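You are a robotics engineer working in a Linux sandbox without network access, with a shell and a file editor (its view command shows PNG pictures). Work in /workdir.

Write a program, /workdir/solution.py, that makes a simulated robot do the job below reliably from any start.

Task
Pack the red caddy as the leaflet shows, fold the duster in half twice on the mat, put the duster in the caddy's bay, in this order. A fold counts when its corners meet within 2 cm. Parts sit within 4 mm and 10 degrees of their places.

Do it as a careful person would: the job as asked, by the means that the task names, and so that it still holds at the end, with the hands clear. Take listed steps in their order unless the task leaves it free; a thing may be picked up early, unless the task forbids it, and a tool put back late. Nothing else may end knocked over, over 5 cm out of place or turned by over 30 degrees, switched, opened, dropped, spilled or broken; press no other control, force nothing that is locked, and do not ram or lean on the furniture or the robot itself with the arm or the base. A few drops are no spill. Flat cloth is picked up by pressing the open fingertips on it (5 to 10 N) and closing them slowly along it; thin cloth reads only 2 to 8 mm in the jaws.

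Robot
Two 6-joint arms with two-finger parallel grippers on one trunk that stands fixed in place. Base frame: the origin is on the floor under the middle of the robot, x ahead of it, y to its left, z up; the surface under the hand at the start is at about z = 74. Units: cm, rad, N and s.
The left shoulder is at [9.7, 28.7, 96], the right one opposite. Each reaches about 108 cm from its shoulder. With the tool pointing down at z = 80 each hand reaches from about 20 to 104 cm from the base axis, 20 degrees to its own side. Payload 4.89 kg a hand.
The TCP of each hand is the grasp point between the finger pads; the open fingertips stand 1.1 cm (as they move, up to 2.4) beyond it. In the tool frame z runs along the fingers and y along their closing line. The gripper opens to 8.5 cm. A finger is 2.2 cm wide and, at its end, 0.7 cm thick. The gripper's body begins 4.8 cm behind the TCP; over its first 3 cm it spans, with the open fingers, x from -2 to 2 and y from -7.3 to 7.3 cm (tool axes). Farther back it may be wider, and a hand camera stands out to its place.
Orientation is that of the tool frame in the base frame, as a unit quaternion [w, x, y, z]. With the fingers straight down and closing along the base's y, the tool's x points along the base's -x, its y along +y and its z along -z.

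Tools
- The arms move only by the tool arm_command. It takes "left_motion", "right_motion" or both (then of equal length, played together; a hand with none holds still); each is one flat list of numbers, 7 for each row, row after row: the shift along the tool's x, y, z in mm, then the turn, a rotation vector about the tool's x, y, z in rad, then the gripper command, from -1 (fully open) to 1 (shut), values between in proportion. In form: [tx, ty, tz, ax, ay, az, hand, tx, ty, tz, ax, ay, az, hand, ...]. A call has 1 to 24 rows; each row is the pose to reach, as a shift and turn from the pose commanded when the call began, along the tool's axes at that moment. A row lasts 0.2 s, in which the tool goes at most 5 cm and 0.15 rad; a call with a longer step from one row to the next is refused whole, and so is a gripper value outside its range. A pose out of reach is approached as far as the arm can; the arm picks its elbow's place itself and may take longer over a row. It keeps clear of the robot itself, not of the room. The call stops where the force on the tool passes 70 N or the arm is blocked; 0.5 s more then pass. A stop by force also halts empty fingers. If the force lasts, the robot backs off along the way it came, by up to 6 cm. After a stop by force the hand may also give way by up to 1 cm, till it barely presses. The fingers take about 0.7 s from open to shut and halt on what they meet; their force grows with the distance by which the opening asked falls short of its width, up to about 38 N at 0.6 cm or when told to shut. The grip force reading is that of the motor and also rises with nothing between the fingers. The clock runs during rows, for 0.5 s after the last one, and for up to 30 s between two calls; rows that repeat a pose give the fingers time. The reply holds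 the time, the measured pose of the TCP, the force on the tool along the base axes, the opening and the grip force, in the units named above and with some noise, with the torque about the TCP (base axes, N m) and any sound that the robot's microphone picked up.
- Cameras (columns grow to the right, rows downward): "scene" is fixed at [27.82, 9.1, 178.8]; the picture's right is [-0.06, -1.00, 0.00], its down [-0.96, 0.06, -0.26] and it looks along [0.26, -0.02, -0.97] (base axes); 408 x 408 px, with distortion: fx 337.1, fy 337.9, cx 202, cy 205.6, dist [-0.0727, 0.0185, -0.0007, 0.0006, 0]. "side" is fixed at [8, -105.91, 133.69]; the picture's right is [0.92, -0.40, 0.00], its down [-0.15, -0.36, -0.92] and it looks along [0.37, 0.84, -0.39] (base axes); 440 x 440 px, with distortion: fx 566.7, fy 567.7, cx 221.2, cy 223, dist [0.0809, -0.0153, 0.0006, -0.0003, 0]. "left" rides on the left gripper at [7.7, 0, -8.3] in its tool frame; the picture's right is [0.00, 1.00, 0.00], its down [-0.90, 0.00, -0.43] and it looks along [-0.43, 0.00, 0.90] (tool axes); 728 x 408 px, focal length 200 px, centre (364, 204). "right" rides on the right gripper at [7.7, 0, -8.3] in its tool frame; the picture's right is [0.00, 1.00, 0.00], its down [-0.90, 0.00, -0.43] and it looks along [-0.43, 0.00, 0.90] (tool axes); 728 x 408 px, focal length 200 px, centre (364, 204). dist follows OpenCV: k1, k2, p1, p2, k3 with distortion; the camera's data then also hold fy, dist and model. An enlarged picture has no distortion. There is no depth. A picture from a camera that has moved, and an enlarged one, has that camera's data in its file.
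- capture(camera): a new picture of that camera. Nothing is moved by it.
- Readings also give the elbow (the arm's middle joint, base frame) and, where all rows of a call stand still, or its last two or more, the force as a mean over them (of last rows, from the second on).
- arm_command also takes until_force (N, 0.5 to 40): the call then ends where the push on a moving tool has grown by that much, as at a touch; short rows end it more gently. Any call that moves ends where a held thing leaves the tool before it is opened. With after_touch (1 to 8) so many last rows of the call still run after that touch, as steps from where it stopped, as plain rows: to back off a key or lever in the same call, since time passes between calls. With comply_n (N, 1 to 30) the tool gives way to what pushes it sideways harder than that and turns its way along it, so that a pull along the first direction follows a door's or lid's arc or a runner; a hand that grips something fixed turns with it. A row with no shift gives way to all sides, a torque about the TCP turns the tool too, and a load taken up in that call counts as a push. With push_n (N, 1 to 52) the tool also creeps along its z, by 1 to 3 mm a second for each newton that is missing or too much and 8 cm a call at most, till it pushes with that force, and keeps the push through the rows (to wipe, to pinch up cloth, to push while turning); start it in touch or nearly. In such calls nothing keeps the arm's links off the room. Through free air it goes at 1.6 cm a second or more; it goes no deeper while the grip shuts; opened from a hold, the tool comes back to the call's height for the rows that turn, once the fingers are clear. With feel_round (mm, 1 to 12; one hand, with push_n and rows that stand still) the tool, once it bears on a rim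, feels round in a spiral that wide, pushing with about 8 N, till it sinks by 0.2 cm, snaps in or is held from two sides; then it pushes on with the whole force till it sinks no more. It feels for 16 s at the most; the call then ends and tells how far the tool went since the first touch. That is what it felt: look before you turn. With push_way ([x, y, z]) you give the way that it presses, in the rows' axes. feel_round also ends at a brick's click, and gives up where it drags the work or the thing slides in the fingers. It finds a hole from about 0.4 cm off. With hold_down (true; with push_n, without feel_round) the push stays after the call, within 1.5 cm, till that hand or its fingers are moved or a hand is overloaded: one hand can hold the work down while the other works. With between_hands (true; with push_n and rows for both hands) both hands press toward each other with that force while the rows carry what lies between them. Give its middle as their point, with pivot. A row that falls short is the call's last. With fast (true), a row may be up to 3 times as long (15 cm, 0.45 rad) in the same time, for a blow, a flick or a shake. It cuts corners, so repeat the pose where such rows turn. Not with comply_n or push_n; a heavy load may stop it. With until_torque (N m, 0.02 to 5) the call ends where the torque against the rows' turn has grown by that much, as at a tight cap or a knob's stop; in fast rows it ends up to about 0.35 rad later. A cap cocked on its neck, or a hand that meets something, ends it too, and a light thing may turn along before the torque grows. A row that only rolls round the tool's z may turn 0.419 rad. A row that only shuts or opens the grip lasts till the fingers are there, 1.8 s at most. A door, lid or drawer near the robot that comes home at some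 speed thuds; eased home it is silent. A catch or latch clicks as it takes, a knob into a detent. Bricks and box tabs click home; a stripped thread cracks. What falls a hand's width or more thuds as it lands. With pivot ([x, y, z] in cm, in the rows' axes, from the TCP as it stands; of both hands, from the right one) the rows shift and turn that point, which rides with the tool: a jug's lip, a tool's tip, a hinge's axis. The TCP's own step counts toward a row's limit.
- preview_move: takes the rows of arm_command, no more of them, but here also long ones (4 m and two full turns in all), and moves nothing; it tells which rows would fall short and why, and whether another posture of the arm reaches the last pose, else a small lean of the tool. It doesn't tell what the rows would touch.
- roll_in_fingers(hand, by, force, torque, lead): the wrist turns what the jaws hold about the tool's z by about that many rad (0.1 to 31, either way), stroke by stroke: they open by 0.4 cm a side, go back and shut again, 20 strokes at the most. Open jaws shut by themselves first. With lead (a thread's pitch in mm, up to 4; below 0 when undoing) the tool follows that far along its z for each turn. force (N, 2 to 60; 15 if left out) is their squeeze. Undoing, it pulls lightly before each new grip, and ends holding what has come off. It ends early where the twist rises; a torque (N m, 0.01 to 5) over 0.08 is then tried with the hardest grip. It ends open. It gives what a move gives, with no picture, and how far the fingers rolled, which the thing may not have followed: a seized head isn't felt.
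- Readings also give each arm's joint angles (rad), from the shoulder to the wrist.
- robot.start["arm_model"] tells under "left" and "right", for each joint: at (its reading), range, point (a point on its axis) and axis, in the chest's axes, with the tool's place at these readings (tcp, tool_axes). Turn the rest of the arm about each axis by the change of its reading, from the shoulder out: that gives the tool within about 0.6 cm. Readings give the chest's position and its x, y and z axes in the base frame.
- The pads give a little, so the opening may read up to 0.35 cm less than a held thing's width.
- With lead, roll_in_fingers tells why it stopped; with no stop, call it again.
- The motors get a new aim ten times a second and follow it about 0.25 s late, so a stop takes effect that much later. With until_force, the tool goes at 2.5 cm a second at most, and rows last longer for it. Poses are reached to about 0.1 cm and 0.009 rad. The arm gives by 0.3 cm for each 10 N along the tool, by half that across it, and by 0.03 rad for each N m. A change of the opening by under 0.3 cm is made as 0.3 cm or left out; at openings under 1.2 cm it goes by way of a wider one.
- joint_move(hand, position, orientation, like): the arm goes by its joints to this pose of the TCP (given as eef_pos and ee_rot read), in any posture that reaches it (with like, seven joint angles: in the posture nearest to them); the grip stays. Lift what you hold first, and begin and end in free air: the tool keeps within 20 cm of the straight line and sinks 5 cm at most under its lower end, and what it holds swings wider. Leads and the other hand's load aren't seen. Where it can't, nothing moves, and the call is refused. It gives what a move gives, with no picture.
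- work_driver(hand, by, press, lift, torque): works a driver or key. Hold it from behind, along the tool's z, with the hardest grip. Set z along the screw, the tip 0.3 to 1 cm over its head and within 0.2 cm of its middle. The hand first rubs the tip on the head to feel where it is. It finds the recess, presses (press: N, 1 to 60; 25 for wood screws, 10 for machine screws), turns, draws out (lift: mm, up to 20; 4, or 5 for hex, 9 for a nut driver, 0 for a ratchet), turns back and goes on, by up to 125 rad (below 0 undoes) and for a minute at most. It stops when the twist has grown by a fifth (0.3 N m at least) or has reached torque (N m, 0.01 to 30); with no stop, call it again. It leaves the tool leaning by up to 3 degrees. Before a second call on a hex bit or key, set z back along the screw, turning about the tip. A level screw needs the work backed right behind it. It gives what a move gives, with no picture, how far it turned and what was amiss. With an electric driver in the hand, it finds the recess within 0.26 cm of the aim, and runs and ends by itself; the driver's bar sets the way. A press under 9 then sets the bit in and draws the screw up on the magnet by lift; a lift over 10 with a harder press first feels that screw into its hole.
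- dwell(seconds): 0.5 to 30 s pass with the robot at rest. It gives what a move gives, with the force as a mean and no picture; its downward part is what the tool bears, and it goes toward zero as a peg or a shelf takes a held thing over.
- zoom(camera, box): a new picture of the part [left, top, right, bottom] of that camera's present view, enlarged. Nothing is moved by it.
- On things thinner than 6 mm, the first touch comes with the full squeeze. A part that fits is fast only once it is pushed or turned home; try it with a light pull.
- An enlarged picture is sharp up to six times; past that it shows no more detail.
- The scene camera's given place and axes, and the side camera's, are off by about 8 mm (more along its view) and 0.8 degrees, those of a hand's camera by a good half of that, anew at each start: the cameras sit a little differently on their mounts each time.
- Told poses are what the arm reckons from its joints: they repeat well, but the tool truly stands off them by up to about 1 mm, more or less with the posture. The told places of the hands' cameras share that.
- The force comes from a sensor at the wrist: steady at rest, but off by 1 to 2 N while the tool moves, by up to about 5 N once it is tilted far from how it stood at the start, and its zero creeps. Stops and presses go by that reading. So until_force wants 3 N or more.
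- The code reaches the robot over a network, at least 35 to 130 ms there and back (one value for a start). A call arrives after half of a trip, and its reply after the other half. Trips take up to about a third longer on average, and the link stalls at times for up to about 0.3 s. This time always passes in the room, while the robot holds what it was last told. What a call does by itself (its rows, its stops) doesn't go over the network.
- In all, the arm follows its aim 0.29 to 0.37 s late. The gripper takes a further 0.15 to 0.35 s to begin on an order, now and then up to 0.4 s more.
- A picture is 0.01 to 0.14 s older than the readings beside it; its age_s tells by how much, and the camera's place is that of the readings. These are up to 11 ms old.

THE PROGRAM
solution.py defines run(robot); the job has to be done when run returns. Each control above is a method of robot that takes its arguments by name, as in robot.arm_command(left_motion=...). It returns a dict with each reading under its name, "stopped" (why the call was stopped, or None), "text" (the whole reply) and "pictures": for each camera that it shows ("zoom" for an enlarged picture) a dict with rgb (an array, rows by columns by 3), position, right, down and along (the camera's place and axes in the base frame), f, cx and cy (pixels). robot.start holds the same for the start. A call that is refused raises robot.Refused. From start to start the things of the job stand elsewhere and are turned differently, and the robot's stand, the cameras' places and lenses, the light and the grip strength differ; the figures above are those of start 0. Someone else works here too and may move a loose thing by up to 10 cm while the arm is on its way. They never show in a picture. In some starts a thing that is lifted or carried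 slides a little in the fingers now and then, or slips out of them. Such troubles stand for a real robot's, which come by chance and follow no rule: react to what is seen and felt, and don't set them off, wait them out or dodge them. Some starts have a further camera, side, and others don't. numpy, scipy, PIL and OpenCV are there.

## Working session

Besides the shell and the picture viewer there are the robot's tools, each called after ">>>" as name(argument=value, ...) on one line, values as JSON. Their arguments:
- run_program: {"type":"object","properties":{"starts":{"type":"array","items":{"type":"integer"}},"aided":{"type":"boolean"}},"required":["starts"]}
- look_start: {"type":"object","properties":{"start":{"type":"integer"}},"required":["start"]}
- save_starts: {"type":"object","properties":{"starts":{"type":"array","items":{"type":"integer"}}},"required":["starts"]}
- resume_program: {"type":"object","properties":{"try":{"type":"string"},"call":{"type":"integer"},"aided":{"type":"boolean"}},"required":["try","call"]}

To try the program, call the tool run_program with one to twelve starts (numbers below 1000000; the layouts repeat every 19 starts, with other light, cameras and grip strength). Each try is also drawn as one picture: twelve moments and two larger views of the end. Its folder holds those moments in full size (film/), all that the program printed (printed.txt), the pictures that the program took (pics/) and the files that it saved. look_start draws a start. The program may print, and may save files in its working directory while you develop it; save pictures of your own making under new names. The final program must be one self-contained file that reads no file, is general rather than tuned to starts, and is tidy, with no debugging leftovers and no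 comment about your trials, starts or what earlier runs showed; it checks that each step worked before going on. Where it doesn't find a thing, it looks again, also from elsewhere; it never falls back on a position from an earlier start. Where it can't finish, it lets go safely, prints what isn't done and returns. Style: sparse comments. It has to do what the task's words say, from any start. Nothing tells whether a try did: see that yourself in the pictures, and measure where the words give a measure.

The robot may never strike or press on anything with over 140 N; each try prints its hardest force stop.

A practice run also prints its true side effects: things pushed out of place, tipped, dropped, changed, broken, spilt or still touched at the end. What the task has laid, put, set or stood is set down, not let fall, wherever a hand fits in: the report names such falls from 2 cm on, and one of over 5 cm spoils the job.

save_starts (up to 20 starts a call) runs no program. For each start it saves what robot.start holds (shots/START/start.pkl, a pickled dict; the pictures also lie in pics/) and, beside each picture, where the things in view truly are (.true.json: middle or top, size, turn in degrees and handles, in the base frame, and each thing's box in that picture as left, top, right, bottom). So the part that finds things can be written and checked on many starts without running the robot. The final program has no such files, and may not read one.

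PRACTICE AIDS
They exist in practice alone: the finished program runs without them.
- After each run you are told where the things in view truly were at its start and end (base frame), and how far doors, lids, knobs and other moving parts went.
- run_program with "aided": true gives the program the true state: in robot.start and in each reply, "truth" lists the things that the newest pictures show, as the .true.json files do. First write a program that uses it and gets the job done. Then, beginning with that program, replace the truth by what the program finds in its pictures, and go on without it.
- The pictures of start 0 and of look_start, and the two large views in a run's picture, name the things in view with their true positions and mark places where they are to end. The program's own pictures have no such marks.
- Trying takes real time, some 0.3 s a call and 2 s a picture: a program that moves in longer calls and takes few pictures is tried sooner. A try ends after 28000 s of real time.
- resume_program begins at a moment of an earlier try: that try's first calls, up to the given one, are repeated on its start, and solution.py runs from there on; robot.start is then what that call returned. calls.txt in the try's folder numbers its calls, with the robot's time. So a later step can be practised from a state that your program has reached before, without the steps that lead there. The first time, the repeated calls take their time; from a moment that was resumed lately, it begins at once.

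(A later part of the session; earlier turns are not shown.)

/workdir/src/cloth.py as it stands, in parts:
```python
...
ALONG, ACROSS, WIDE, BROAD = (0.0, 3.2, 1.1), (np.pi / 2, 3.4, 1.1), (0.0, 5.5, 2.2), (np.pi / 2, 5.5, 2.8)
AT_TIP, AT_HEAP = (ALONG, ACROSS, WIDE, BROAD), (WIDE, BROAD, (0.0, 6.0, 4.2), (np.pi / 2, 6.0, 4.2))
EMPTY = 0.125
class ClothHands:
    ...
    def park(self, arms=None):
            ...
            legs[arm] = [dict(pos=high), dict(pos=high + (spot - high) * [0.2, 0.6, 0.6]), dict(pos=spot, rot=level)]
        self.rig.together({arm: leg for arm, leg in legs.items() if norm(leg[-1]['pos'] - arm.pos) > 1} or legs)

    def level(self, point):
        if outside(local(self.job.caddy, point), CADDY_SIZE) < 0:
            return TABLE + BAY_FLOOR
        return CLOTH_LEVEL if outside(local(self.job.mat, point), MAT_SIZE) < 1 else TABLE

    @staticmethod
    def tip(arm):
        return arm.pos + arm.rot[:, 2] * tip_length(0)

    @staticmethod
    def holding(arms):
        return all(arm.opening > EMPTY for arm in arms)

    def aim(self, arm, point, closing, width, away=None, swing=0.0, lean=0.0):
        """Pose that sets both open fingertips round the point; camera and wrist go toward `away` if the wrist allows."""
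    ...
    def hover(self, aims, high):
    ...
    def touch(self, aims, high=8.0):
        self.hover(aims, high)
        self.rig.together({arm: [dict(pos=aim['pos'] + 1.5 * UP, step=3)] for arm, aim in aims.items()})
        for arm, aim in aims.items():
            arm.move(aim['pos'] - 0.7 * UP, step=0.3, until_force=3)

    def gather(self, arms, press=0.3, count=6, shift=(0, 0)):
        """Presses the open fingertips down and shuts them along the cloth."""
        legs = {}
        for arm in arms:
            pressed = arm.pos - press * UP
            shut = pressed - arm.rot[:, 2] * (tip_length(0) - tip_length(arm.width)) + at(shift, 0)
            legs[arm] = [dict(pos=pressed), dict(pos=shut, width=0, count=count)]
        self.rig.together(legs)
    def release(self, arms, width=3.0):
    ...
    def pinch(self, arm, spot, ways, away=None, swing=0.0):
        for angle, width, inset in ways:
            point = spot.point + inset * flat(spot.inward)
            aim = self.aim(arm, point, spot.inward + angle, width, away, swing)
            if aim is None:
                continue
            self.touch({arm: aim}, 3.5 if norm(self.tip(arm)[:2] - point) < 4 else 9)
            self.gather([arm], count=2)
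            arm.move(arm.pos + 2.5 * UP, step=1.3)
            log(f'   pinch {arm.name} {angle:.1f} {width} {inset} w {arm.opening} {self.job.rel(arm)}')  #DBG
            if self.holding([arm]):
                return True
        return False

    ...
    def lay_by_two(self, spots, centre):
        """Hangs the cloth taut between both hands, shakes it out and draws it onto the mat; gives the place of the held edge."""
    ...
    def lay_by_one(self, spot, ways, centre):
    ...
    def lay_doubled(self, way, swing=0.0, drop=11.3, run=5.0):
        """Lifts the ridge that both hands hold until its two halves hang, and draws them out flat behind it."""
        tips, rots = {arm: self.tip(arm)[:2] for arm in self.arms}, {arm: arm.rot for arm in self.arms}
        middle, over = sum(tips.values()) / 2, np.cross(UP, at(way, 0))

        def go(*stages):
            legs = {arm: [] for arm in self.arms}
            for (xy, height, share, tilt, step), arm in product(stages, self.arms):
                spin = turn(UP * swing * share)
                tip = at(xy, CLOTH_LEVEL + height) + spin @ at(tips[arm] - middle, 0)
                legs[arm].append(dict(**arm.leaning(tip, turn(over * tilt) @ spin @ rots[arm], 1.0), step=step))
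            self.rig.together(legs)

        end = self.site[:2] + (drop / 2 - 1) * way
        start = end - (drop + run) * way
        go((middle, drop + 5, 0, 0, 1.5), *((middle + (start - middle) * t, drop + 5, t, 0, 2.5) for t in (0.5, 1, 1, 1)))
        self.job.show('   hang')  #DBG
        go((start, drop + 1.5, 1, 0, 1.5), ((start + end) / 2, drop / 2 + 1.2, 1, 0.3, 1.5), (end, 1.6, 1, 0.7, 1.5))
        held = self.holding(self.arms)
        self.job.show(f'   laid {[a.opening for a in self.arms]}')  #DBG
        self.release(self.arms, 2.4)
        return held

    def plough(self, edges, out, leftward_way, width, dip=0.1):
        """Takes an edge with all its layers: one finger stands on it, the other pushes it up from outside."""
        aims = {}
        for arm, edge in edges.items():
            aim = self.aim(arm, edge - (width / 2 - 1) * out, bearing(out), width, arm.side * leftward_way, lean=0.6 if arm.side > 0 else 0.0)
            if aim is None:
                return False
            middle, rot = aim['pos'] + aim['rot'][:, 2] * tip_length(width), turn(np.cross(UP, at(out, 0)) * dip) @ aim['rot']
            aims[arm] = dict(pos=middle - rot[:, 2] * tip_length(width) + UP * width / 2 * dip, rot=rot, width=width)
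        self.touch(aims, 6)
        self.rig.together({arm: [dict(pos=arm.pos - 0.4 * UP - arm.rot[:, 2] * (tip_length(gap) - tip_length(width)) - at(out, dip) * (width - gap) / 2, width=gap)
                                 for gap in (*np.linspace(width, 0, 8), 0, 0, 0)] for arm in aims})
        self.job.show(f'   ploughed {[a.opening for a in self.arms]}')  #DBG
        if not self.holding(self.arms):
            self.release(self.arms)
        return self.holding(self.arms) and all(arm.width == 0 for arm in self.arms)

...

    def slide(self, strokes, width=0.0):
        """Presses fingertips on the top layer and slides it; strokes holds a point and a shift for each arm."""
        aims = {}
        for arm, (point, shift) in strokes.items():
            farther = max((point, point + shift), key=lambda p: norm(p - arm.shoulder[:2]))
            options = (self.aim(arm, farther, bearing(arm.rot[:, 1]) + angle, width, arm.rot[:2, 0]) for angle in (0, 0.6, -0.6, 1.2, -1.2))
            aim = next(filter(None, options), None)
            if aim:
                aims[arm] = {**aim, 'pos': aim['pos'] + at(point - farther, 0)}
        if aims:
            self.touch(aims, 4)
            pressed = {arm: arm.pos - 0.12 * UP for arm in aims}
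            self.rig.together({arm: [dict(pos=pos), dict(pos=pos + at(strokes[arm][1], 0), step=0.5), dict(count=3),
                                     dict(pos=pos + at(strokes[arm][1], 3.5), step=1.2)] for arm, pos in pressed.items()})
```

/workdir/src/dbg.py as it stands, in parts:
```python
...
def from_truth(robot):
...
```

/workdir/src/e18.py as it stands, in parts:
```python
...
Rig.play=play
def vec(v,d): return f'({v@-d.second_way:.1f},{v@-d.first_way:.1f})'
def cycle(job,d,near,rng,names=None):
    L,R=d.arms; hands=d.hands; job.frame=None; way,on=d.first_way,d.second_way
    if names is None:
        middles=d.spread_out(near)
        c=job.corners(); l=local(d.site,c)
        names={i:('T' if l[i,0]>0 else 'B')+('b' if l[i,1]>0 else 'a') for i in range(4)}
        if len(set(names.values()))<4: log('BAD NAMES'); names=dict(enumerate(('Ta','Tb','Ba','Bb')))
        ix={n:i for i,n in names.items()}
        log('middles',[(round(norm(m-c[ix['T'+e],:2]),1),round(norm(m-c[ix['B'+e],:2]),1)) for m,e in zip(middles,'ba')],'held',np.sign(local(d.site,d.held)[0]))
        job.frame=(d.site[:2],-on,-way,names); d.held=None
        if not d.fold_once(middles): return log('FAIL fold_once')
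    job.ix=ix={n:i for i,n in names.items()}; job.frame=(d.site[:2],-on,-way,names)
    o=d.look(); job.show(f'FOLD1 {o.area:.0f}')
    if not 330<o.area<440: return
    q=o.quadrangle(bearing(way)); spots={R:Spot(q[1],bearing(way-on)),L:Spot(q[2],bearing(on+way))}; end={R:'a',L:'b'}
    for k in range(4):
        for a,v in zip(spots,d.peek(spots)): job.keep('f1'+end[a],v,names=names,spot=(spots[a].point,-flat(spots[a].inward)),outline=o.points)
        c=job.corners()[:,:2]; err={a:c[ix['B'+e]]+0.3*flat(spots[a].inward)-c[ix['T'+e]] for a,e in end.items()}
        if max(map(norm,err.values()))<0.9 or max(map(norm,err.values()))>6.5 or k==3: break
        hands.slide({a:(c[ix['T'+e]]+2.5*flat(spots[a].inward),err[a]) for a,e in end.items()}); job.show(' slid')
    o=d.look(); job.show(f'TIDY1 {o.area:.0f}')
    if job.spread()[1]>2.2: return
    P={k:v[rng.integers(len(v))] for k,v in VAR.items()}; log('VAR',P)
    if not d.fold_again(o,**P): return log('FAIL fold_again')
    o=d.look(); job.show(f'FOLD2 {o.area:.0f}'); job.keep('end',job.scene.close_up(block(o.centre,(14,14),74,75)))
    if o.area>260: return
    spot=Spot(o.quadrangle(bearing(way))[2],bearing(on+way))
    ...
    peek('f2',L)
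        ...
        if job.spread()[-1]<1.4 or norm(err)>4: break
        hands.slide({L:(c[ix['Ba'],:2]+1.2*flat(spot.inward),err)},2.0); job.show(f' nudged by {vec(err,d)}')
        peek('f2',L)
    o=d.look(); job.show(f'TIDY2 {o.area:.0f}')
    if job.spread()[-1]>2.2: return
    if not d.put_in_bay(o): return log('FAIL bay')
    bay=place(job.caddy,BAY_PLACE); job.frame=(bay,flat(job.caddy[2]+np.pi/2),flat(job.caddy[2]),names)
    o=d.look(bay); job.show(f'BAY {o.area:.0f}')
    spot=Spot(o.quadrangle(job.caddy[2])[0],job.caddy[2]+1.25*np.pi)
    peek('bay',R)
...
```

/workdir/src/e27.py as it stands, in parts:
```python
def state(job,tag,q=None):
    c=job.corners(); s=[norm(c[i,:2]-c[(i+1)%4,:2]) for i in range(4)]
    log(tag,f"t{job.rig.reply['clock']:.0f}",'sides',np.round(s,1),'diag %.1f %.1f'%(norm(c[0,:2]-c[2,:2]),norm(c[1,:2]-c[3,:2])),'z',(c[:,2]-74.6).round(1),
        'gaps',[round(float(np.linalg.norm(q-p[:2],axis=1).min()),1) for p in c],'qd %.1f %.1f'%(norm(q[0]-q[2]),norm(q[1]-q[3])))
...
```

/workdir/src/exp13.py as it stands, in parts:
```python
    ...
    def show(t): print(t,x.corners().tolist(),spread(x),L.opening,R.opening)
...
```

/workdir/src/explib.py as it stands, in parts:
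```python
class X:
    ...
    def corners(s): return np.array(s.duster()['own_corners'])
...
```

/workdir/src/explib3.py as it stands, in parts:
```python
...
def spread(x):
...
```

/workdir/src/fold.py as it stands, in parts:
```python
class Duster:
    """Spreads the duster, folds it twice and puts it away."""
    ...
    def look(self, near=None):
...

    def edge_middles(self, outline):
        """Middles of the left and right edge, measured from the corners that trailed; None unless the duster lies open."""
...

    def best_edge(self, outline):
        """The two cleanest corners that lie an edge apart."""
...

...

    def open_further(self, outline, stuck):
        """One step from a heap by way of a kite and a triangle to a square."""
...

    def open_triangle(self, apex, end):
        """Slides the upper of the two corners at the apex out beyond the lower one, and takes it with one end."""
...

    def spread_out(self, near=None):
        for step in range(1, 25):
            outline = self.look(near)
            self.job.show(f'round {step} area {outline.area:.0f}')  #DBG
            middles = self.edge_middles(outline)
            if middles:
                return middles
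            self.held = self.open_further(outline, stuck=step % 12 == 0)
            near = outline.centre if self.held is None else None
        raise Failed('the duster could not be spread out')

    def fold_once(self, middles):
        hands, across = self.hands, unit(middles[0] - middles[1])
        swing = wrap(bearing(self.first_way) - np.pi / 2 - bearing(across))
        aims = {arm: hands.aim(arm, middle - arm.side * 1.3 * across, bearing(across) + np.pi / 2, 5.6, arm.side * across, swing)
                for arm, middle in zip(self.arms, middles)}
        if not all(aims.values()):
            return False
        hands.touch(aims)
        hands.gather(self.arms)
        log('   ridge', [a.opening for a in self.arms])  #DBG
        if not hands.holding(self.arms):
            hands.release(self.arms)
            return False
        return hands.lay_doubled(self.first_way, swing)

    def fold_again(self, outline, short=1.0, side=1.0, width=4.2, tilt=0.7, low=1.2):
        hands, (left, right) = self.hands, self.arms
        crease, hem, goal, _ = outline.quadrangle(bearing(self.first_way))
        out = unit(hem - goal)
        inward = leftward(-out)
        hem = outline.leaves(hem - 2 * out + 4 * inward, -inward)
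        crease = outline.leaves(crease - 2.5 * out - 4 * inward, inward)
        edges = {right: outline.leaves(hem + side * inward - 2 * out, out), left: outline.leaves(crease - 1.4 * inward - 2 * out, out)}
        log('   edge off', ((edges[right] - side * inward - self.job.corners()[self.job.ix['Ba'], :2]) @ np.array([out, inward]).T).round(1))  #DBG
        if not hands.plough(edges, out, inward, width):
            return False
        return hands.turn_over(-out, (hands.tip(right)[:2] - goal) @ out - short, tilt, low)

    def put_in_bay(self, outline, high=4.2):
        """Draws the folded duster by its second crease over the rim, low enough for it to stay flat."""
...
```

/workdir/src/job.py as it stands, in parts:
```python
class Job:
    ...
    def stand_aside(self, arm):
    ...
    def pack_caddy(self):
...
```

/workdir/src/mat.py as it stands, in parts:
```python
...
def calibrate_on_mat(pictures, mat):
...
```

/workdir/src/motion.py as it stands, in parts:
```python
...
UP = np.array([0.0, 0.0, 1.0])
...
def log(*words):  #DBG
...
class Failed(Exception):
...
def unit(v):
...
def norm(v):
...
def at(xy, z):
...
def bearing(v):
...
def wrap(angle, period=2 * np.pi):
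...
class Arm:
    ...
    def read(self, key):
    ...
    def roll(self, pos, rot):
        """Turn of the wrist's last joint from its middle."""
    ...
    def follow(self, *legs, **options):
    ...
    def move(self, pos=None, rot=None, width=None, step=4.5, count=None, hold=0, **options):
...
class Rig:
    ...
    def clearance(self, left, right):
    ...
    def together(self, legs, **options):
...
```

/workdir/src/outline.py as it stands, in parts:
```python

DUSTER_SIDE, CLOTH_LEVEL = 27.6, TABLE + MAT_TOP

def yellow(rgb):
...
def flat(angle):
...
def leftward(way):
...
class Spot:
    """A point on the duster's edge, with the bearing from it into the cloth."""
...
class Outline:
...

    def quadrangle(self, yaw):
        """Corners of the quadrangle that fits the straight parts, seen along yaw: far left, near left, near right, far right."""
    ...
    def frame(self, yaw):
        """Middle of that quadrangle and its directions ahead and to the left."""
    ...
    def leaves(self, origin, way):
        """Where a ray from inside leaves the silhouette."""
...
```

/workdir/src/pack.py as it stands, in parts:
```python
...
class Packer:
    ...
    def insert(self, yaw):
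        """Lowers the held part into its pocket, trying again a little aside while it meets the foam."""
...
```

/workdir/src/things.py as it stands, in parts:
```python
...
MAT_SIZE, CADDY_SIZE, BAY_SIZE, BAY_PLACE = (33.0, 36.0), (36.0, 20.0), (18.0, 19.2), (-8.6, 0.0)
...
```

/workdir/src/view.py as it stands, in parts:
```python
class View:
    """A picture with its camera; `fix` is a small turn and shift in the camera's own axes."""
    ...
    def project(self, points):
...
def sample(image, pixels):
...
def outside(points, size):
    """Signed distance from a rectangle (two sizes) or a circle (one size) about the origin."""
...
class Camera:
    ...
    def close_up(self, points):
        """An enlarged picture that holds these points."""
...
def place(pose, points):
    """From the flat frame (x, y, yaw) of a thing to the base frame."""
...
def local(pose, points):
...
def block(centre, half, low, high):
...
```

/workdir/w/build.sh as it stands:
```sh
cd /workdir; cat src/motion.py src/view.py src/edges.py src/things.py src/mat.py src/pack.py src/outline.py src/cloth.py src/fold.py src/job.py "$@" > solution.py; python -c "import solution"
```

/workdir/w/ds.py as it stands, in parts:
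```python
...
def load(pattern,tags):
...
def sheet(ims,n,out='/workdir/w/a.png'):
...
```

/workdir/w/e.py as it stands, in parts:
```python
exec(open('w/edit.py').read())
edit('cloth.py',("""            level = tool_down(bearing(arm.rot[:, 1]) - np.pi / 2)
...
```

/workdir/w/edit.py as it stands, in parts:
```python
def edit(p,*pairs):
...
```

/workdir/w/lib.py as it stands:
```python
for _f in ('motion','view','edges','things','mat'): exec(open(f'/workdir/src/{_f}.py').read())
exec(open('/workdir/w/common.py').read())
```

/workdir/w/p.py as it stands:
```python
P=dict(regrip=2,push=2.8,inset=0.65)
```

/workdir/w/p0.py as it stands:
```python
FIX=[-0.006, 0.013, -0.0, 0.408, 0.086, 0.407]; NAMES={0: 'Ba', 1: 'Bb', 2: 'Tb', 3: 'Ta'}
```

```bash
cd /workdir; cat > w/ed.py <<'E'
exec(open('w/edit.py').read())
s=open('src/cloth.py').read()
a=s.index('    def plough('); b=s.index('    def slide(')
s=s[:a]+'''    def iron(self, strokes):
        """Comes down on tips from outside, which uncurls them, and draws them out; strokes holds a tip and its goal for each arm."""
        aims, ends = {}, {}
        for arm, (tip, goal) in strokes.items():
            out = -flat(tip.inward)
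            aim = self.aim(arm, goal, tip.inward, 0.0, out)
            if aim and self.is_free(goal, 1.8):
                ends[arm] = goal - tip.point + 1.3 * out
                aims[arm] = {**aim, 'pos': aim['pos'] - at(ends[arm], 0)}
        if len(aims) == 2 and self.rig.clearance(*((aims[arm]['pos'], aims[arm]['rot']) for arm in self.arms)) < 3:
            for arm in self.arms:
                self.park()
                self.iron({arm: strokes[arm]})
        elif aims:
            above = {arm: aim['pos'] - at(2 * flat(strokes[arm][0].inward), 0) for arm, aim in aims.items()}
            self.hover({arm: {**aim, 'pos': above[arm]} for arm, aim in aims.items()}, 5)
            self.rig.together({arm: [dict(pos=above[arm] + 2.5 * UP, step=2), dict(pos=aim['pos'] + 0.6 * UP, step=0.8)] for arm, aim in aims.items()})
            self.land(aims)
            self.draw({arm: ends[arm] for arm in aims}, 0.0)

'''+s[b:]
a=s.index("            pressed = {arm: arm.pos - 0.12 * UP for arm in aims}")
s=s[:a]+'''            self.draw({arm: strokes[arm][1] for arm in aims}, 0.12)
'''
open('src/cloth.py','w').write(s)
edit('cloth.py',
("""        self.rig.together({arm: [dict(pos=aim['pos'] + 1.5 * UP, step=3)] for arm, aim in aims.items()})
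        for arm, aim in aims.items():
            arm.move(aim['pos'] - 0.7 * UP, step=0.3, until_force=3)
""","""        self.rig.together({arm: [dict(pos=aim['pos'] + 1.5 * UP, step=3)] for arm, aim in aims.items()})
        self.land(aims)

    def land(self, aims):
        for arm, aim in aims.items():
            arm.move(aim['pos'] - 0.7 * UP, step=0.3, until_force=3)

    def draw(self, shifts, press, lift=4.0):
        self.rig.together({arm: [dict(pos=arm.pos - press * UP), dict(pos=arm.pos + at(shift, -press), step=0.55), dict(count=2),
                                 dict(pos=arm.pos + at(shift, lift), step=1.5)] for arm, shift in shifts.items()})
"""),
("""    @staticmethod
    def tip(arm):""","""    def is_free(self, point, room):
        \"\"\"Whether fingers that need this much room keep off the caddy's walls and parts.\"\"\"
        point = local(self.job.caddy, point)
        return outside(point, CADDY_SIZE) > room or outside(point - BAY_PLACE, BAY_SIZE) < -room

    @staticmethod
    def tip(arm):"""),
("""            if aim is None:
                continue
            self.touch({arm: aim}, 3.5""","""            if aim is None or not self.is_free(point, width / 2 + 1.3):
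                continue
            self.touch({arm: aim}, 3.5"""),
("AT_TIP, AT_HEAP = (ALONG, ACROSS, WIDE, BROAD), (WIDE, BROAD, (0.0, 6.0, 4.2), (np.pi / 2, 6.0, 4.2))",
 "ON_TOP = (0.0, 6.0, 4.2), (np.pi / 2, 6.0, 4.2)\nAT_TIP, AT_HEAP = (ALONG, ACROSS, WIDE, BROAD), (WIDE, BROAD, *ON_TOP)"),
)
edit('outline.py',("DUSTER_SIDE, CLOTH_LEVEL = 27.6,","DUSTER_SIDE, CLOTH_LEVEL = 27.8,"))
s=open('src/fold.py').read()
a=s.index('    def edge_middles('); b=s.index('    def best_edge(')
s=s[:a]+'''    def unevenness(self, outline):
        """How far the outline is from that of the duster lying flat, in cm."""
        q = outline.quadrangle(self.site[2])
        sides = np.linalg.norm(q - np.roll(q, 1, 0), axis=1)
        border = np.concatenate([np.linspace(a, b, 12, endpoint=False) for a, b in zip(q, np.roll(q, 1, 0))])
        gaps = np.linalg.norm(border[:, None] - outline.points, axis=2).min(1)
        log(f'   sides {sides.round(1)} gaps {gaps[::12].round(1)} {gaps.max():.1f} skew {norm(q[0] - q[2]) - norm(q[1] - q[3]):.1f}')  #DBG
        return max(0.7 * (DUSTER_SIDE - sides.min()), gaps.max(), 0.45 * abs(norm(q[0] - q[2]) - norm(q[1] - q[3])))

    def iron(self, outline):
        middle, ahead, _ = outline.frame(self.site[2])
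        q, diagonals = outline.quadrangle(self.site[2]), bearing(ahead) + np.pi / 4 + np.arange(4) * np.pi / 2
        strokes = []
        for corner, diagonal in zip(q, diagonals):
            out = flat(diagonal)
            tip, goal = outline.leaves(corner - 5 * out, out), middle + out * DUSTER_SIDE / np.sqrt(2)
            strokes.append((Spot(tip, diagonal + np.pi), goal + out * max(0, (tip - goal) @ out)))
        for k in sorted((0, 1), key=lambda k: -norm(q[k] - q[k + 2])):
            self.hands.iron(dict(zip(self.arms, strokes[k::2])))

'''+s[b:]
a=s.index('    def open_further('); b=s.index('    def open_triangle(')
s=s[:a]+'''    def next_step(self, outline):
        """Names the step that leads on from a heap by way of a kite and a triangle to a square."""
        first, second = (outline.point(k) for k in outline.ends())
        apex = outline.point(outline.apex())
        if outside(local(self.job.mat, outline.centre), MAT_SIZE) > -4 or outside(local(self.job.caddy, outline.points), CADDY_SIZE).min() < -1.5:
            return 'fetch'
        if outline.area > 470 and self.best_edge(outline):
            return 'edge'
        if norm(first - second) < 32:
            return 'tip'
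        wide = abs((apex - first) @ leftward(unit(second - first))) > 15
        return 'triangle' if wide and min(norm(apex - first), norm(apex - second)) > 21.5 else 'kite'

    def open_further(self, outline, step):
        """Does such a step; gives the place where the held part was laid."""
        hands, ends = self.hands, sorted(outline.ends(), key=lambda k: outline.corner(k)[0])
        if step == 'edge':
            return hands.lay_by_two(self.best_edge(outline), outline.centre)
        if step == 'triangle':
            return self.open_triangle(outline.spot(outline.apex(), 6), outline.point(ends[0]))
        if step == 'kite':
            return hands.lay_by_two([outline.spot(k) for k in ends], outline.centre)
        if step == 'tip':
            end = ends[0] if self.held is None else max(ends, key=lambda k: norm(outline.point(k) - self.held))
            return hands.lay_by_one(outline.spot(end), AT_TIP, outline.centre)
        spots = [Spot(point, bearing(outline.centre - point)) for point in outline.points[::4]]
        spots = [spot for spot in spots if hands.is_free(spot.point + 2.5 * flat(spot.inward), 4.6)]
        if not spots:
            raise Failed('the duster lies where it cannot be taken')
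        wanted = self.site[:2] if step == 'fetch' else outline.point(outline.apex())
        spot = min(spots, key=lambda spot: norm(spot.point - wanted))
        return hands.lay_by_one(spot, AT_HEAP if step == 'fetch' else (*ON_TOP, *AT_TIP), outline.centre)

'''+s[b:]
a=s.index('    def spread_out('); b=s.index('    def put_in_bay(')
s=s[:a]+'''    def spread_out(self, near=None):
        """Gives the outline once the duster lies flat on the mat."""
        steps, ironed = [], 0
        for _ in range(60):
            outline = self.look(near)
            self.job.show(f'round {len(steps)} area {outline.area:.0f}')  #DBG
            on_mat = outside(local(self.job.mat, outline.centre), MAT_SIZE) < -8
            uneven = self.unevenness(outline) if outline.area > 640 and on_mat else np.inf
            if uneven < (0.45, 0.6, 0.7, 0.9)[ironed] + 0.01 * len(steps):
                return outline
            if ironed < 3 and uneven < (2.6, 2.0, 1.4)[ironed]:
                log('  iron', round(uneven, 2))  #DBG
                self.iron(outline)
                ironed += 1
                continue
            step = self.next_step(outline)
            if steps[-(4 if step == 'edge' else 2):] == [step] * (4 if step == 'edge' else 2):
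                step = 'flank'
            log('  ' + step)  #DBG
            steps, ironed = steps + [step], 0
            self.held = self.open_further(outline, step)
            near = outline.centre if self.held is None else None
        raise Failed('the duster could not be spread out')

    def fold_once(self, outline):
        """Lifts the duster by the middles of two edges and lays it down doubled."""
        hands, (middle, _, across) = self.hands, outline.frame(self.site[2])
        swing = wrap(bearing(self.first_way) - np.pi / 2 - bearing(across))
        aims = {arm: hands.aim(arm, outline.leaves(middle, arm.side * across) - arm.side * 1.4 * across,
                               bearing(across) + np.pi / 2, 5.6, arm.side * across, swing) for arm in self.arms}
        if not all(aims.values()):
            return False
        hands.touch(aims)
        hands.gather(self.arms)
        return hands.lay_doubled(self.first_way, swing)

    def hem_seen(self, hem, way):
        """The outermost edge near this point, as the right hand's camera sees it."""
        view = self.job.hand_camera.close_up(block(hem, (4, 4), CLOTH_LEVEL, CLOTH_LEVEL))
        self.job.keep('hem', view)  #DBG
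        steps = np.arange(-3, 3, 0.05)
        points = hem + np.linspace(-3, 3, 9)[:, None, None] * leftward(way) + steps[:, None] * way
        seen = sample(yellow(view.rgb), view.project(np.insert(points, 2, CLOTH_LEVEL, axis=-1)))
        return hem + way * np.percentile(steps[seen.argmax(1)], 70)

    def fold_again(self, outline, push=2.5, redraw=2.2):
        """The same across the strip. Fingers gather only the layer they touch, so the upper hem is pushed back meanwhile."""
        hands, (left, right) = self.hands, self.arms
        middle, way, onward = outline.frame(bearing(self.first_way))
        hem, crease = outline.leaves(middle, -way), outline.leaves(middle, way)

        def aim(arm, edge, inset, lean=0.0, width=5.6):
            return hands.aim(arm, edge - arm.side * way * inset, bearing(onward), width, arm.side * way, lean=lean)

        at_crease = aim(left, crease, 1.6, 0.35)
        if not (at_crease and aim(right, hem, 0, 0.4) and aim(right, hem, 0)):
            return False
        edge = hem
        for _ in range(3):
            hands.touch({right: aim(right, edge, 1.5)}, 8 if edge is hem else 2)
            hands.draw({right: push * way}, 0.1, 2.5)
            hands.hover({left: at_crease, right: aim(right, edge, 1, 0.4)}, 3)
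            edge, before = self.hem_seen(edge, way), edge
            self.job.show(f'  pushed {(edge - before) @ way:.2f}')  #DBG
            if (edge - before) @ way < 0.75:
                break
            push = min(push, (edge - before) @ way + 1.2)
        hands.touch({left: at_crease, right: aim(right, edge, 1.65, 0.4)}, 3)
        hands.gather(self.arms, press=0.25)
        self.job.show(f'  gathered {[a.opening for a in self.arms]}')  #DBG
        if redraw:
            inner = aim(right, edge, 2.6, width=2.2)
            right.follow(dict(pos=right.pos + 0.5 * UP), dict(width=2.2), dict(count=1), {**inner, 'pos': inner['pos'] + 0.9 * UP, 'step': 0.8})
            hands.land({right: inner})
            grip = right.pos + at((0.9 - redraw) * way, 0.3)
            hands.draw({right: -redraw * way}, 0.0, 0.6)
            right.follow(dict(pos=grip + 0.3 * UP), dict(pos=grip))
            right.move(width=0)
            self.job.show(f'  regripped {[a.opening for a in self.arms]}')  #DBG
        return hands.lay_doubled(onward)

'''+s[b:]
open('src/fold.py','w').write(s)
edit('outline.py',("    def quadrangle(self, yaw):",'''    def apex(self):
        """The point farthest from the line between the ends."""
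        first, second = (self.point(k) for k in self.ends())
        return int(np.abs((self.points - first) @ leftward(unit(second - first))).argmax())

    def quadrangle(self, yaw):'''))
edit('cloth.py',("""        tips, rots = {arm: self.tip(arm)[:2] for arm in self.arms}, {arm: arm.rot for arm in self.arms}
        middle, over""","""        self.rig.together({arm: [dict(count=2)] for arm in self.arms})
        log('   ridge', [a.opening for a in self.arms])  #DBG
        if not self.holding(self.arms):
            self.release(self.arms)
            return False
        tips, rots = {arm: self.tip(arm)[:2] for arm in self.arms}, {arm: arm.rot for arm in self.arms}
        middle, over"""))
E
python w/ed.py
cat > src/e29.py <<'E'

def vec(v,d): return f'({v@-d.second_way:.1f},{v@-d.first_way:.1f})'
def cycle(job,d,near,rng,names=None):
    L,R=d.arms; hands=d.hands; job.frame=None; way,on=d.first_way,d.second_way
    def top(tag,o,h=12): job.keep(tag,job.scene.close_up(block(o.centre,(h,h),74,75)),names=names,outline=o.points)
    if names is None:
        o=d.spread_out(near); top('flat',o,18)
        c=job.corners(); l=local(np.r_[o.centre,d.site[2]],c); s=[norm(c[i,:2]-c[(i+1)%4,:2]) for i in range(4)]
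        names={i:('T' if l[i,0]>0 else 'B')+('b' if l[i,1]>0 else 'a') for i in range(4)}
        if len(set(names.values()))<4: log('BAD NAMES'); names=dict(enumerate(('Ta','Tb','Ba','Bb')))
        log('FLAT',names,np.round(s,1),'diag %.1f %.1f'%(norm(c[0,:2]-c[2,:2]),norm(c[1,:2]-c[3,:2])),'z',(c[:,2]-74.6).round(1))
        job.frame=(d.site[:2],-on,-way,names); d.held=None
        if not d.fold_once(o): return log('FAIL fold_once')
    job.ix=ix={n:i for i,n in names.items()}; job.frame=(d.site[:2],-on,-way,names)
    o=d.look(); job.show(f'FOLD1 {o.area:.0f}'); top('strip',o,16)
    if not 330<o.area<440: return
    q=o.quadrangle(bearing(way)); spots={R:Spot(q[1],bearing(way-on)),L:Spot(q[2],bearing(on+way))}; end={R:'a',L:'b'}
    for a,v in zip(spots,d.peek(spots)): job.keep('f1'+end[a],v,names=names,spot=(spots[a].point,-flat(spots[a].inward)),outline=o.points)
    if job.spread()[1]>3: return
    hands.park()
    P={k:v[rng.integers(len(v))] for k,v in VAR.items()}; log('VAR',P)
    if not d.fold_again(o,**P): return log('FAIL fold_again')
    o=d.look(); job.show(f'FOLD2 {o.area:.0f}'); top('packet',o)
    if o.area>260: return
    spot=Spot(o.quadrangle(bearing(way))[2],bearing(on+way))
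    def peek(tag,arm): job.keep(tag,d.peek({arm:spot})[0],names=names,spot=(spot.point,-flat(spot.inward)),outline=o.points)
    peek('f2',L)
    c=job.corners(); out=-flat(spot.inward); rest=c[[ix[n] for n in ('Ta','Ba','Bb')],:2]
    err=(rest.max(0)+rest.min(0))/2-c[ix['Tb'],:2]; err=err+out*max(0.3,0.3-err@out)
    if norm(err)<4:
        hands.slide({L:(c[ix['Tb'],:2]-0.9*out,err)}); job.show(f' nudged by {vec(err,d)}')
        peek('f2',L)
    o=d.look(); job.show(f'TIDY2 {o.area:.0f}')
    if job.spread()[-1]>3: return
    if not d.put_in_bay(o): return log('FAIL bay')
    bay=place(job.caddy,BAY_PLACE); job.frame=(bay,flat(job.caddy[2]+np.pi/2),flat(job.caddy[2]),names)
    o=d.look(bay); job.show(f'BAY {o.area:.0f}'); top('inbay',o)
    spot=Spot(o.quadrangle(job.caddy[2])[0],job.caddy[2]+1.25*np.pi)
    peek('bay',R)
    return bay
def run(robot):
    names=None
    if robot.start['clock']>5:
        job=from_truth(robot); names=globals().get('NAMES'); job.hand_camera.fix=np.array(FIX)
    else: job=Job(robot); job.stand_aside(job.rig.left); job.pack_caddy(); log('PACKED',job.rig.reply['clock'],'FIX',job.hand_camera.fix.round(3).tolist())
    d=Duster(job); d.hands.park()
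    job.scene.fix=calibrate_on_mat([job.scene.close_up(place(job.mat,block((0,0),(22,24),74,76))).picture],job.mat)
    near=place(job.mat,(10,30)) if robot.start['clock']<5 else None; rng=np.random.default_rng(int(job.rig.reply['clock']*100))
    for k in range(CYCLES):
        if k and job.rig.reply['clock']>UNTIL: break
        try: near=cycle(job,d,near,rng,names); names=None
        except Failed as e: log('FAILED',e); break
E
echo "FIX=[-0.006, 0.013, -0.0, 0.408, 0.086, 0.407]; CYCLES=1; UNTIL=0; VAR=dict(redraw=[2.2])" > w/p.py; sh w/build.sh src/dbg.py src/e29.py w/p.py
```

```text
(no output)
```

>>> resume_program(try="016_start7", call=61, aided=true)

```text
start 7: the program crashed; ended at 317 s after 65 calls; force stops 0; side effects: kit cloth is still touched; picture: runs/090_start7/film.png
truly, at the start (base frame, cm): breakdown caddy middle [61.5, -28.5, 75.3], turned -90.0 degrees; chain lube can middle [71.0, -8.5, 79.4], turned -90.0 degrees; brake fluid bottle middle [71.0, 13.5, 78.4], turned -90.0 degrees; bulb carton middle [71.0, 2.5, 77.3], turned -90.0 degrees; patch tin middle [60.5, 2.5, 75.7], turned -90.0 degrees; fuse carton middle [50.5, -8.5, 75.6], turned -90.0 degrees; tape roll middle [60.5, 13.5, 75.4], turned -90.0 degrees; spark plug carton middle [60.5, -8.5, 75.6], turned -90.0 degrees; box spanner middle [50.5, 7.5, 75.5], turned -90.0 degrees; duster middle [77.4, 34.6, 76.0], its own corners [[70.3, 40.4, 75.8], [75.2, 34.4, 74.3], [72.9, 29.0, 74.1], [83.1, 41.6, 74.1]], 24% lying open; mat top [60.5, 2.5, 74.5], turned -90.0 degrees; caddy's bay top [52.9, -28.5, 74.3], turned -90.0 degrees; rubber mat middle [60.5, 2.5, 74.2], turned -90.0 degrees
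truly, at the end (base frame, cm): breakdown caddy middle [61.5, -28.5, 75.3], turned -90.0 degrees; chain lube can middle [76.0, -22.3, 80.3], turned -90.0 degrees; brake fluid bottle middle [76.1, -28.5, 79.3], turned -90.0 degrees; bulb carton middle [76.2, -34.7, 78.2], turned -90.0 degrees; patch tin middle [70.0, -22.3, 76.6], turned -91.0 degrees; fuse carton middle [70.0, -28.7, 76.5], turned -90.0 degrees; tape roll middle [70.1, -34.8, 76.3], turned -90.0 degrees; spark plug carton middle [64.4, -23.9, 76.5], turned -90.0 degrees; box spanner middle [64.5, -33.4, 76.9], turned -90.0 degrees; duster middle [77.4, 16.1, 87.5], its own corners [[74.7, 19.7, 105.3], [74.8, 21.4, 81.4], [74.4, 13.7, 75.2], [75.8, 16.7, 81.4]], 11% lying open; mat top [60.5, 2.5, 74.5], turned -90.0 degrees; caddy's bay top [52.9, -28.5, 74.3], turned -90.0 degrees; leaflet middle [91.4, -4.9, 87.3], turned -89.0 degrees; rubber mat middle [60.5, 2.5, 74.2], turned -90.0 degrees
Traceback (most recent call last):
  File "solution.py", line 1851, in run
    try: near=cycle(job,d,near,rng,names); names=None
              ~~~~~^^^^^^^^^^^^^^^^^^^^^^
  File "solution.py", line 1807, in cycle
    o=d.spread_out(near); top('flat',o,18)
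  File "solution.py", line 1570, in spread_out
    self.held = self.open_further(outline, step)
                ~~~~~~~~~~~~~~~~~^^^^^^^^^^^^^^^
  File "solution.py", line 1524, in open_further
    return hands.lay_by_two(self.best_edge(outline), outline.centre)
           ~~~~~~~~~~~~~~~~^^^^^^^^^^^^^^^^^^^^^^^^^^^^^^^^^^^^^^^^^
  File "solution.py", line 1357, in lay_by_two
    self.park([empty])
    ~~~~~~~~~^^^^^^^^^
  File "solution.py", line 1219, in park
    self.rig.together({arm: leg for arm, leg in legs.items() if norm(leg[-1]['pos'] - arm.pos) > 1} or legs)
    ~~~~~~~~~~~~~~~~~^^^^^^^^^^^^^^^^^^^^^^^^^^^^^^^^^^^^^^^^^^^^^^^^^^^^^^^^^^^^^^^^^^^^^^^^^^^^^^^^^^^^^^^
  File "solution.py", line 203, in together
    return self.play(self.in_step(legs), **options)
           ~~~~~~~~~^^^^^^^^^^^^^^^^^^^^^^^^^^^^^^^
  File "solution.py", line 211, in play
    self.reply = self.robot.arm_command(**motions, **options)
                 ~~~~~~~~~~~~~~~~~~~~~~^^^^^^^^^^^^^^^^^^^^^^
Refused: row 1 steps farther than a row can; nothing moved
```

```bash
cd /workdir; sh w/see3.sh "flat strip f1a f1b hem packet f2 inbay bay" 280 5
```

```text
round 0 area 749 t 200.2 [[46.9, 14.8, 74.6], [73.3, 15.0, 74.6], [75.3, -11.0, 76.1], [48.3, -12.0, 74.6]] 0.97 [26.1, 26.4, 26.8, 27.1, 36.8, 38.4]
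   sides [27.5 27.3 27.3 27.4] gaps [0.9 0.3 0.3 0.1] 0.9 skew -0.8
  iron 0.95
round 0 area 766 t 224.4 [[46.9, 15.0, 74.6], [73.4, 14.9, 74.6], [75.8, -11.4, 75.2], [48.1, -12.2, 74.6]] 0.99 [26.4, 26.5, 27.2, 27.7, 37.1, 39.1]
   sides [27.8 27.6 27.4 27.6] gaps [0.9 0.1 0.3 0.1] 0.9 skew -0.1
  iron 0.93
round 0 area 781 t 249.8 [[46.9, 15.1, 74.6], [73.5, 14.9, 74.6], [75.5, -11.5, 75.3], [47.8, -12.7, 74.6]] 1.0 [26.5, 26.6, 27.7, 27.8, 37.7, 39.1]
   sides [27.9 27.9 28.1 27.8] gaps [1.  0.2 0.3 0.1] 1.0 skew 0.4
  iron 0.97
round 0 area 782 t 274.0 [[46.9, 15.1, 74.6], [73.5, 14.9, 74.6], [75.7, -11.6, 75.2], [47.9, -12.7, 74.6]] 1.0 [26.6, 26.6, 27.8, 27.8, 37.6, 39.3]
   sides [28.  27.9 28.  27.9] gaps [1.  0.2 0.3 0.1] 1.0 skew 0.2
  edge
   pinch left 0.0 3.2 1.1 w 0.05 [(0, [-0.1, -0.0, -0.0])]
   pinch left 1.6 3.4 1.1 w 0.21 [(0, [1.6, -0.0, -1.0])]
   pinch right 0.0 3.2 1.1 w 0.16 [(3, [-1.8, 0.1, 0.5])]
   taut 25.8 way -1 [0.21, 0.08]
   LOST
   STOP stopped in row 5 (right hand): the held thing left the tool; the commanded pose is now theTraceback (most recent call last):
  File "<stdin>", line 2, in <module>
FileNotFoundError: [Errno 2] No such file or directory: 'runs/090_start7/rec.pkl'
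```

View /workdir/w/a.png

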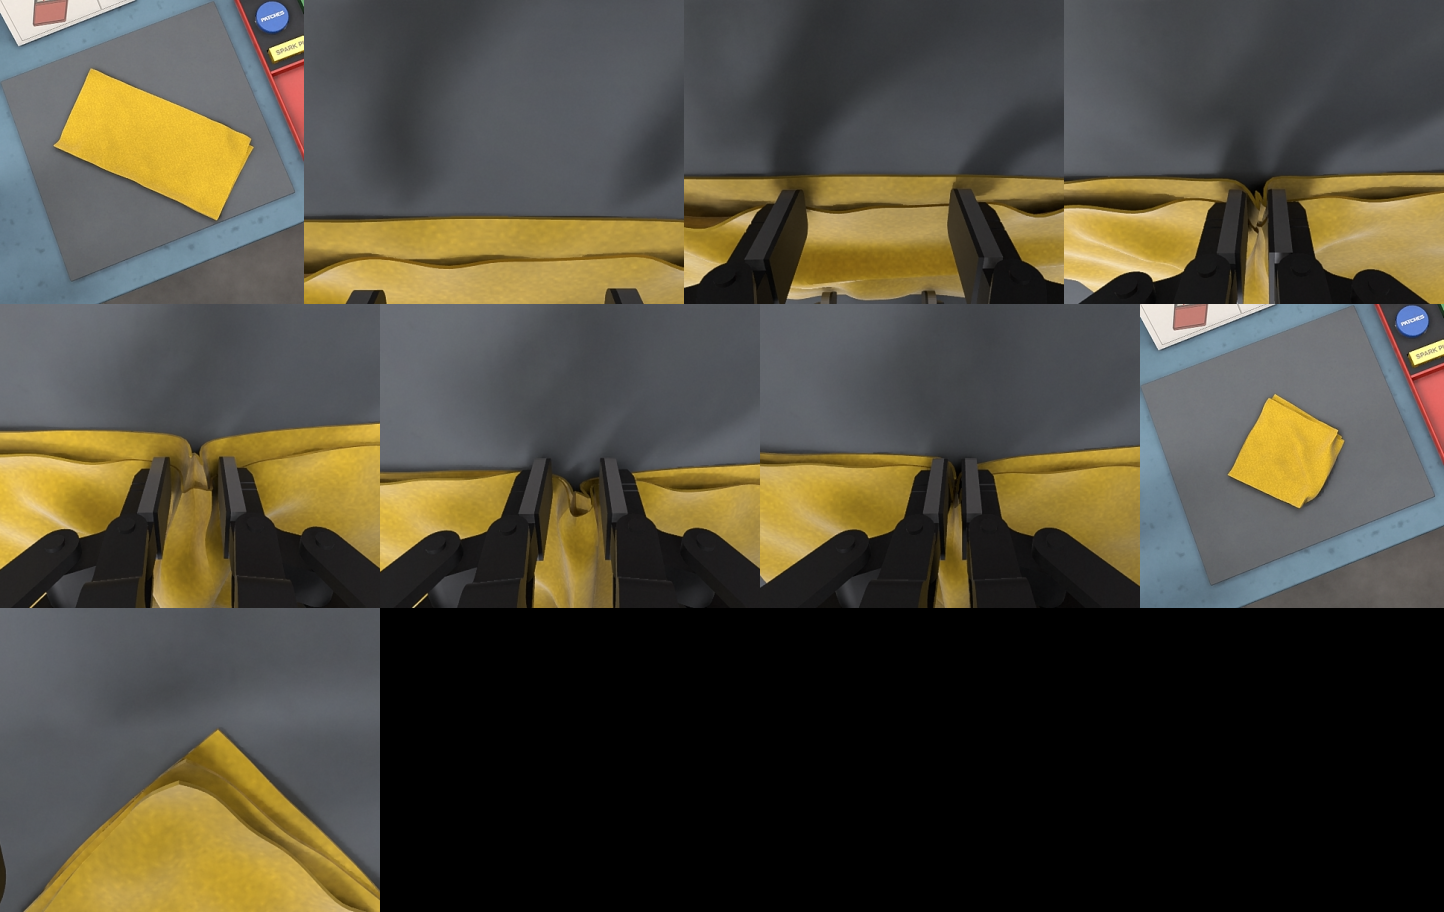

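```bash
cd /workdir; ls runs/090_start7/pics | grep zoom.png | tail -6; python - <<'E'
exec(open('/workdir/w/ds.py').read())
ps=sorted(glob.glob('runs/090_start7/pics/*zoom.png'))[-4:]
ims=[]
for p in ps:
    pic=json.load(open(p[:-4]+'.json')); pic['rgb']=cv2.imread(p)[...,::-1].copy(); v=View(pic)
    c=v.project([73.4,14.9,74.6]); M=np.float32([[4,0,200-4*c[0]],[0,4,200-4*c[1]]]); ims.append(cv2.warpAffine(v.rgb,M,(400,400),flags=cv2.INTER_CUBIC))
sheet(ims,4)
E
```

```text
085_zoom.png
091_zoom.png
093_zoom.png
107_zoom.png
121_zoom.png
134_zoom.png
```

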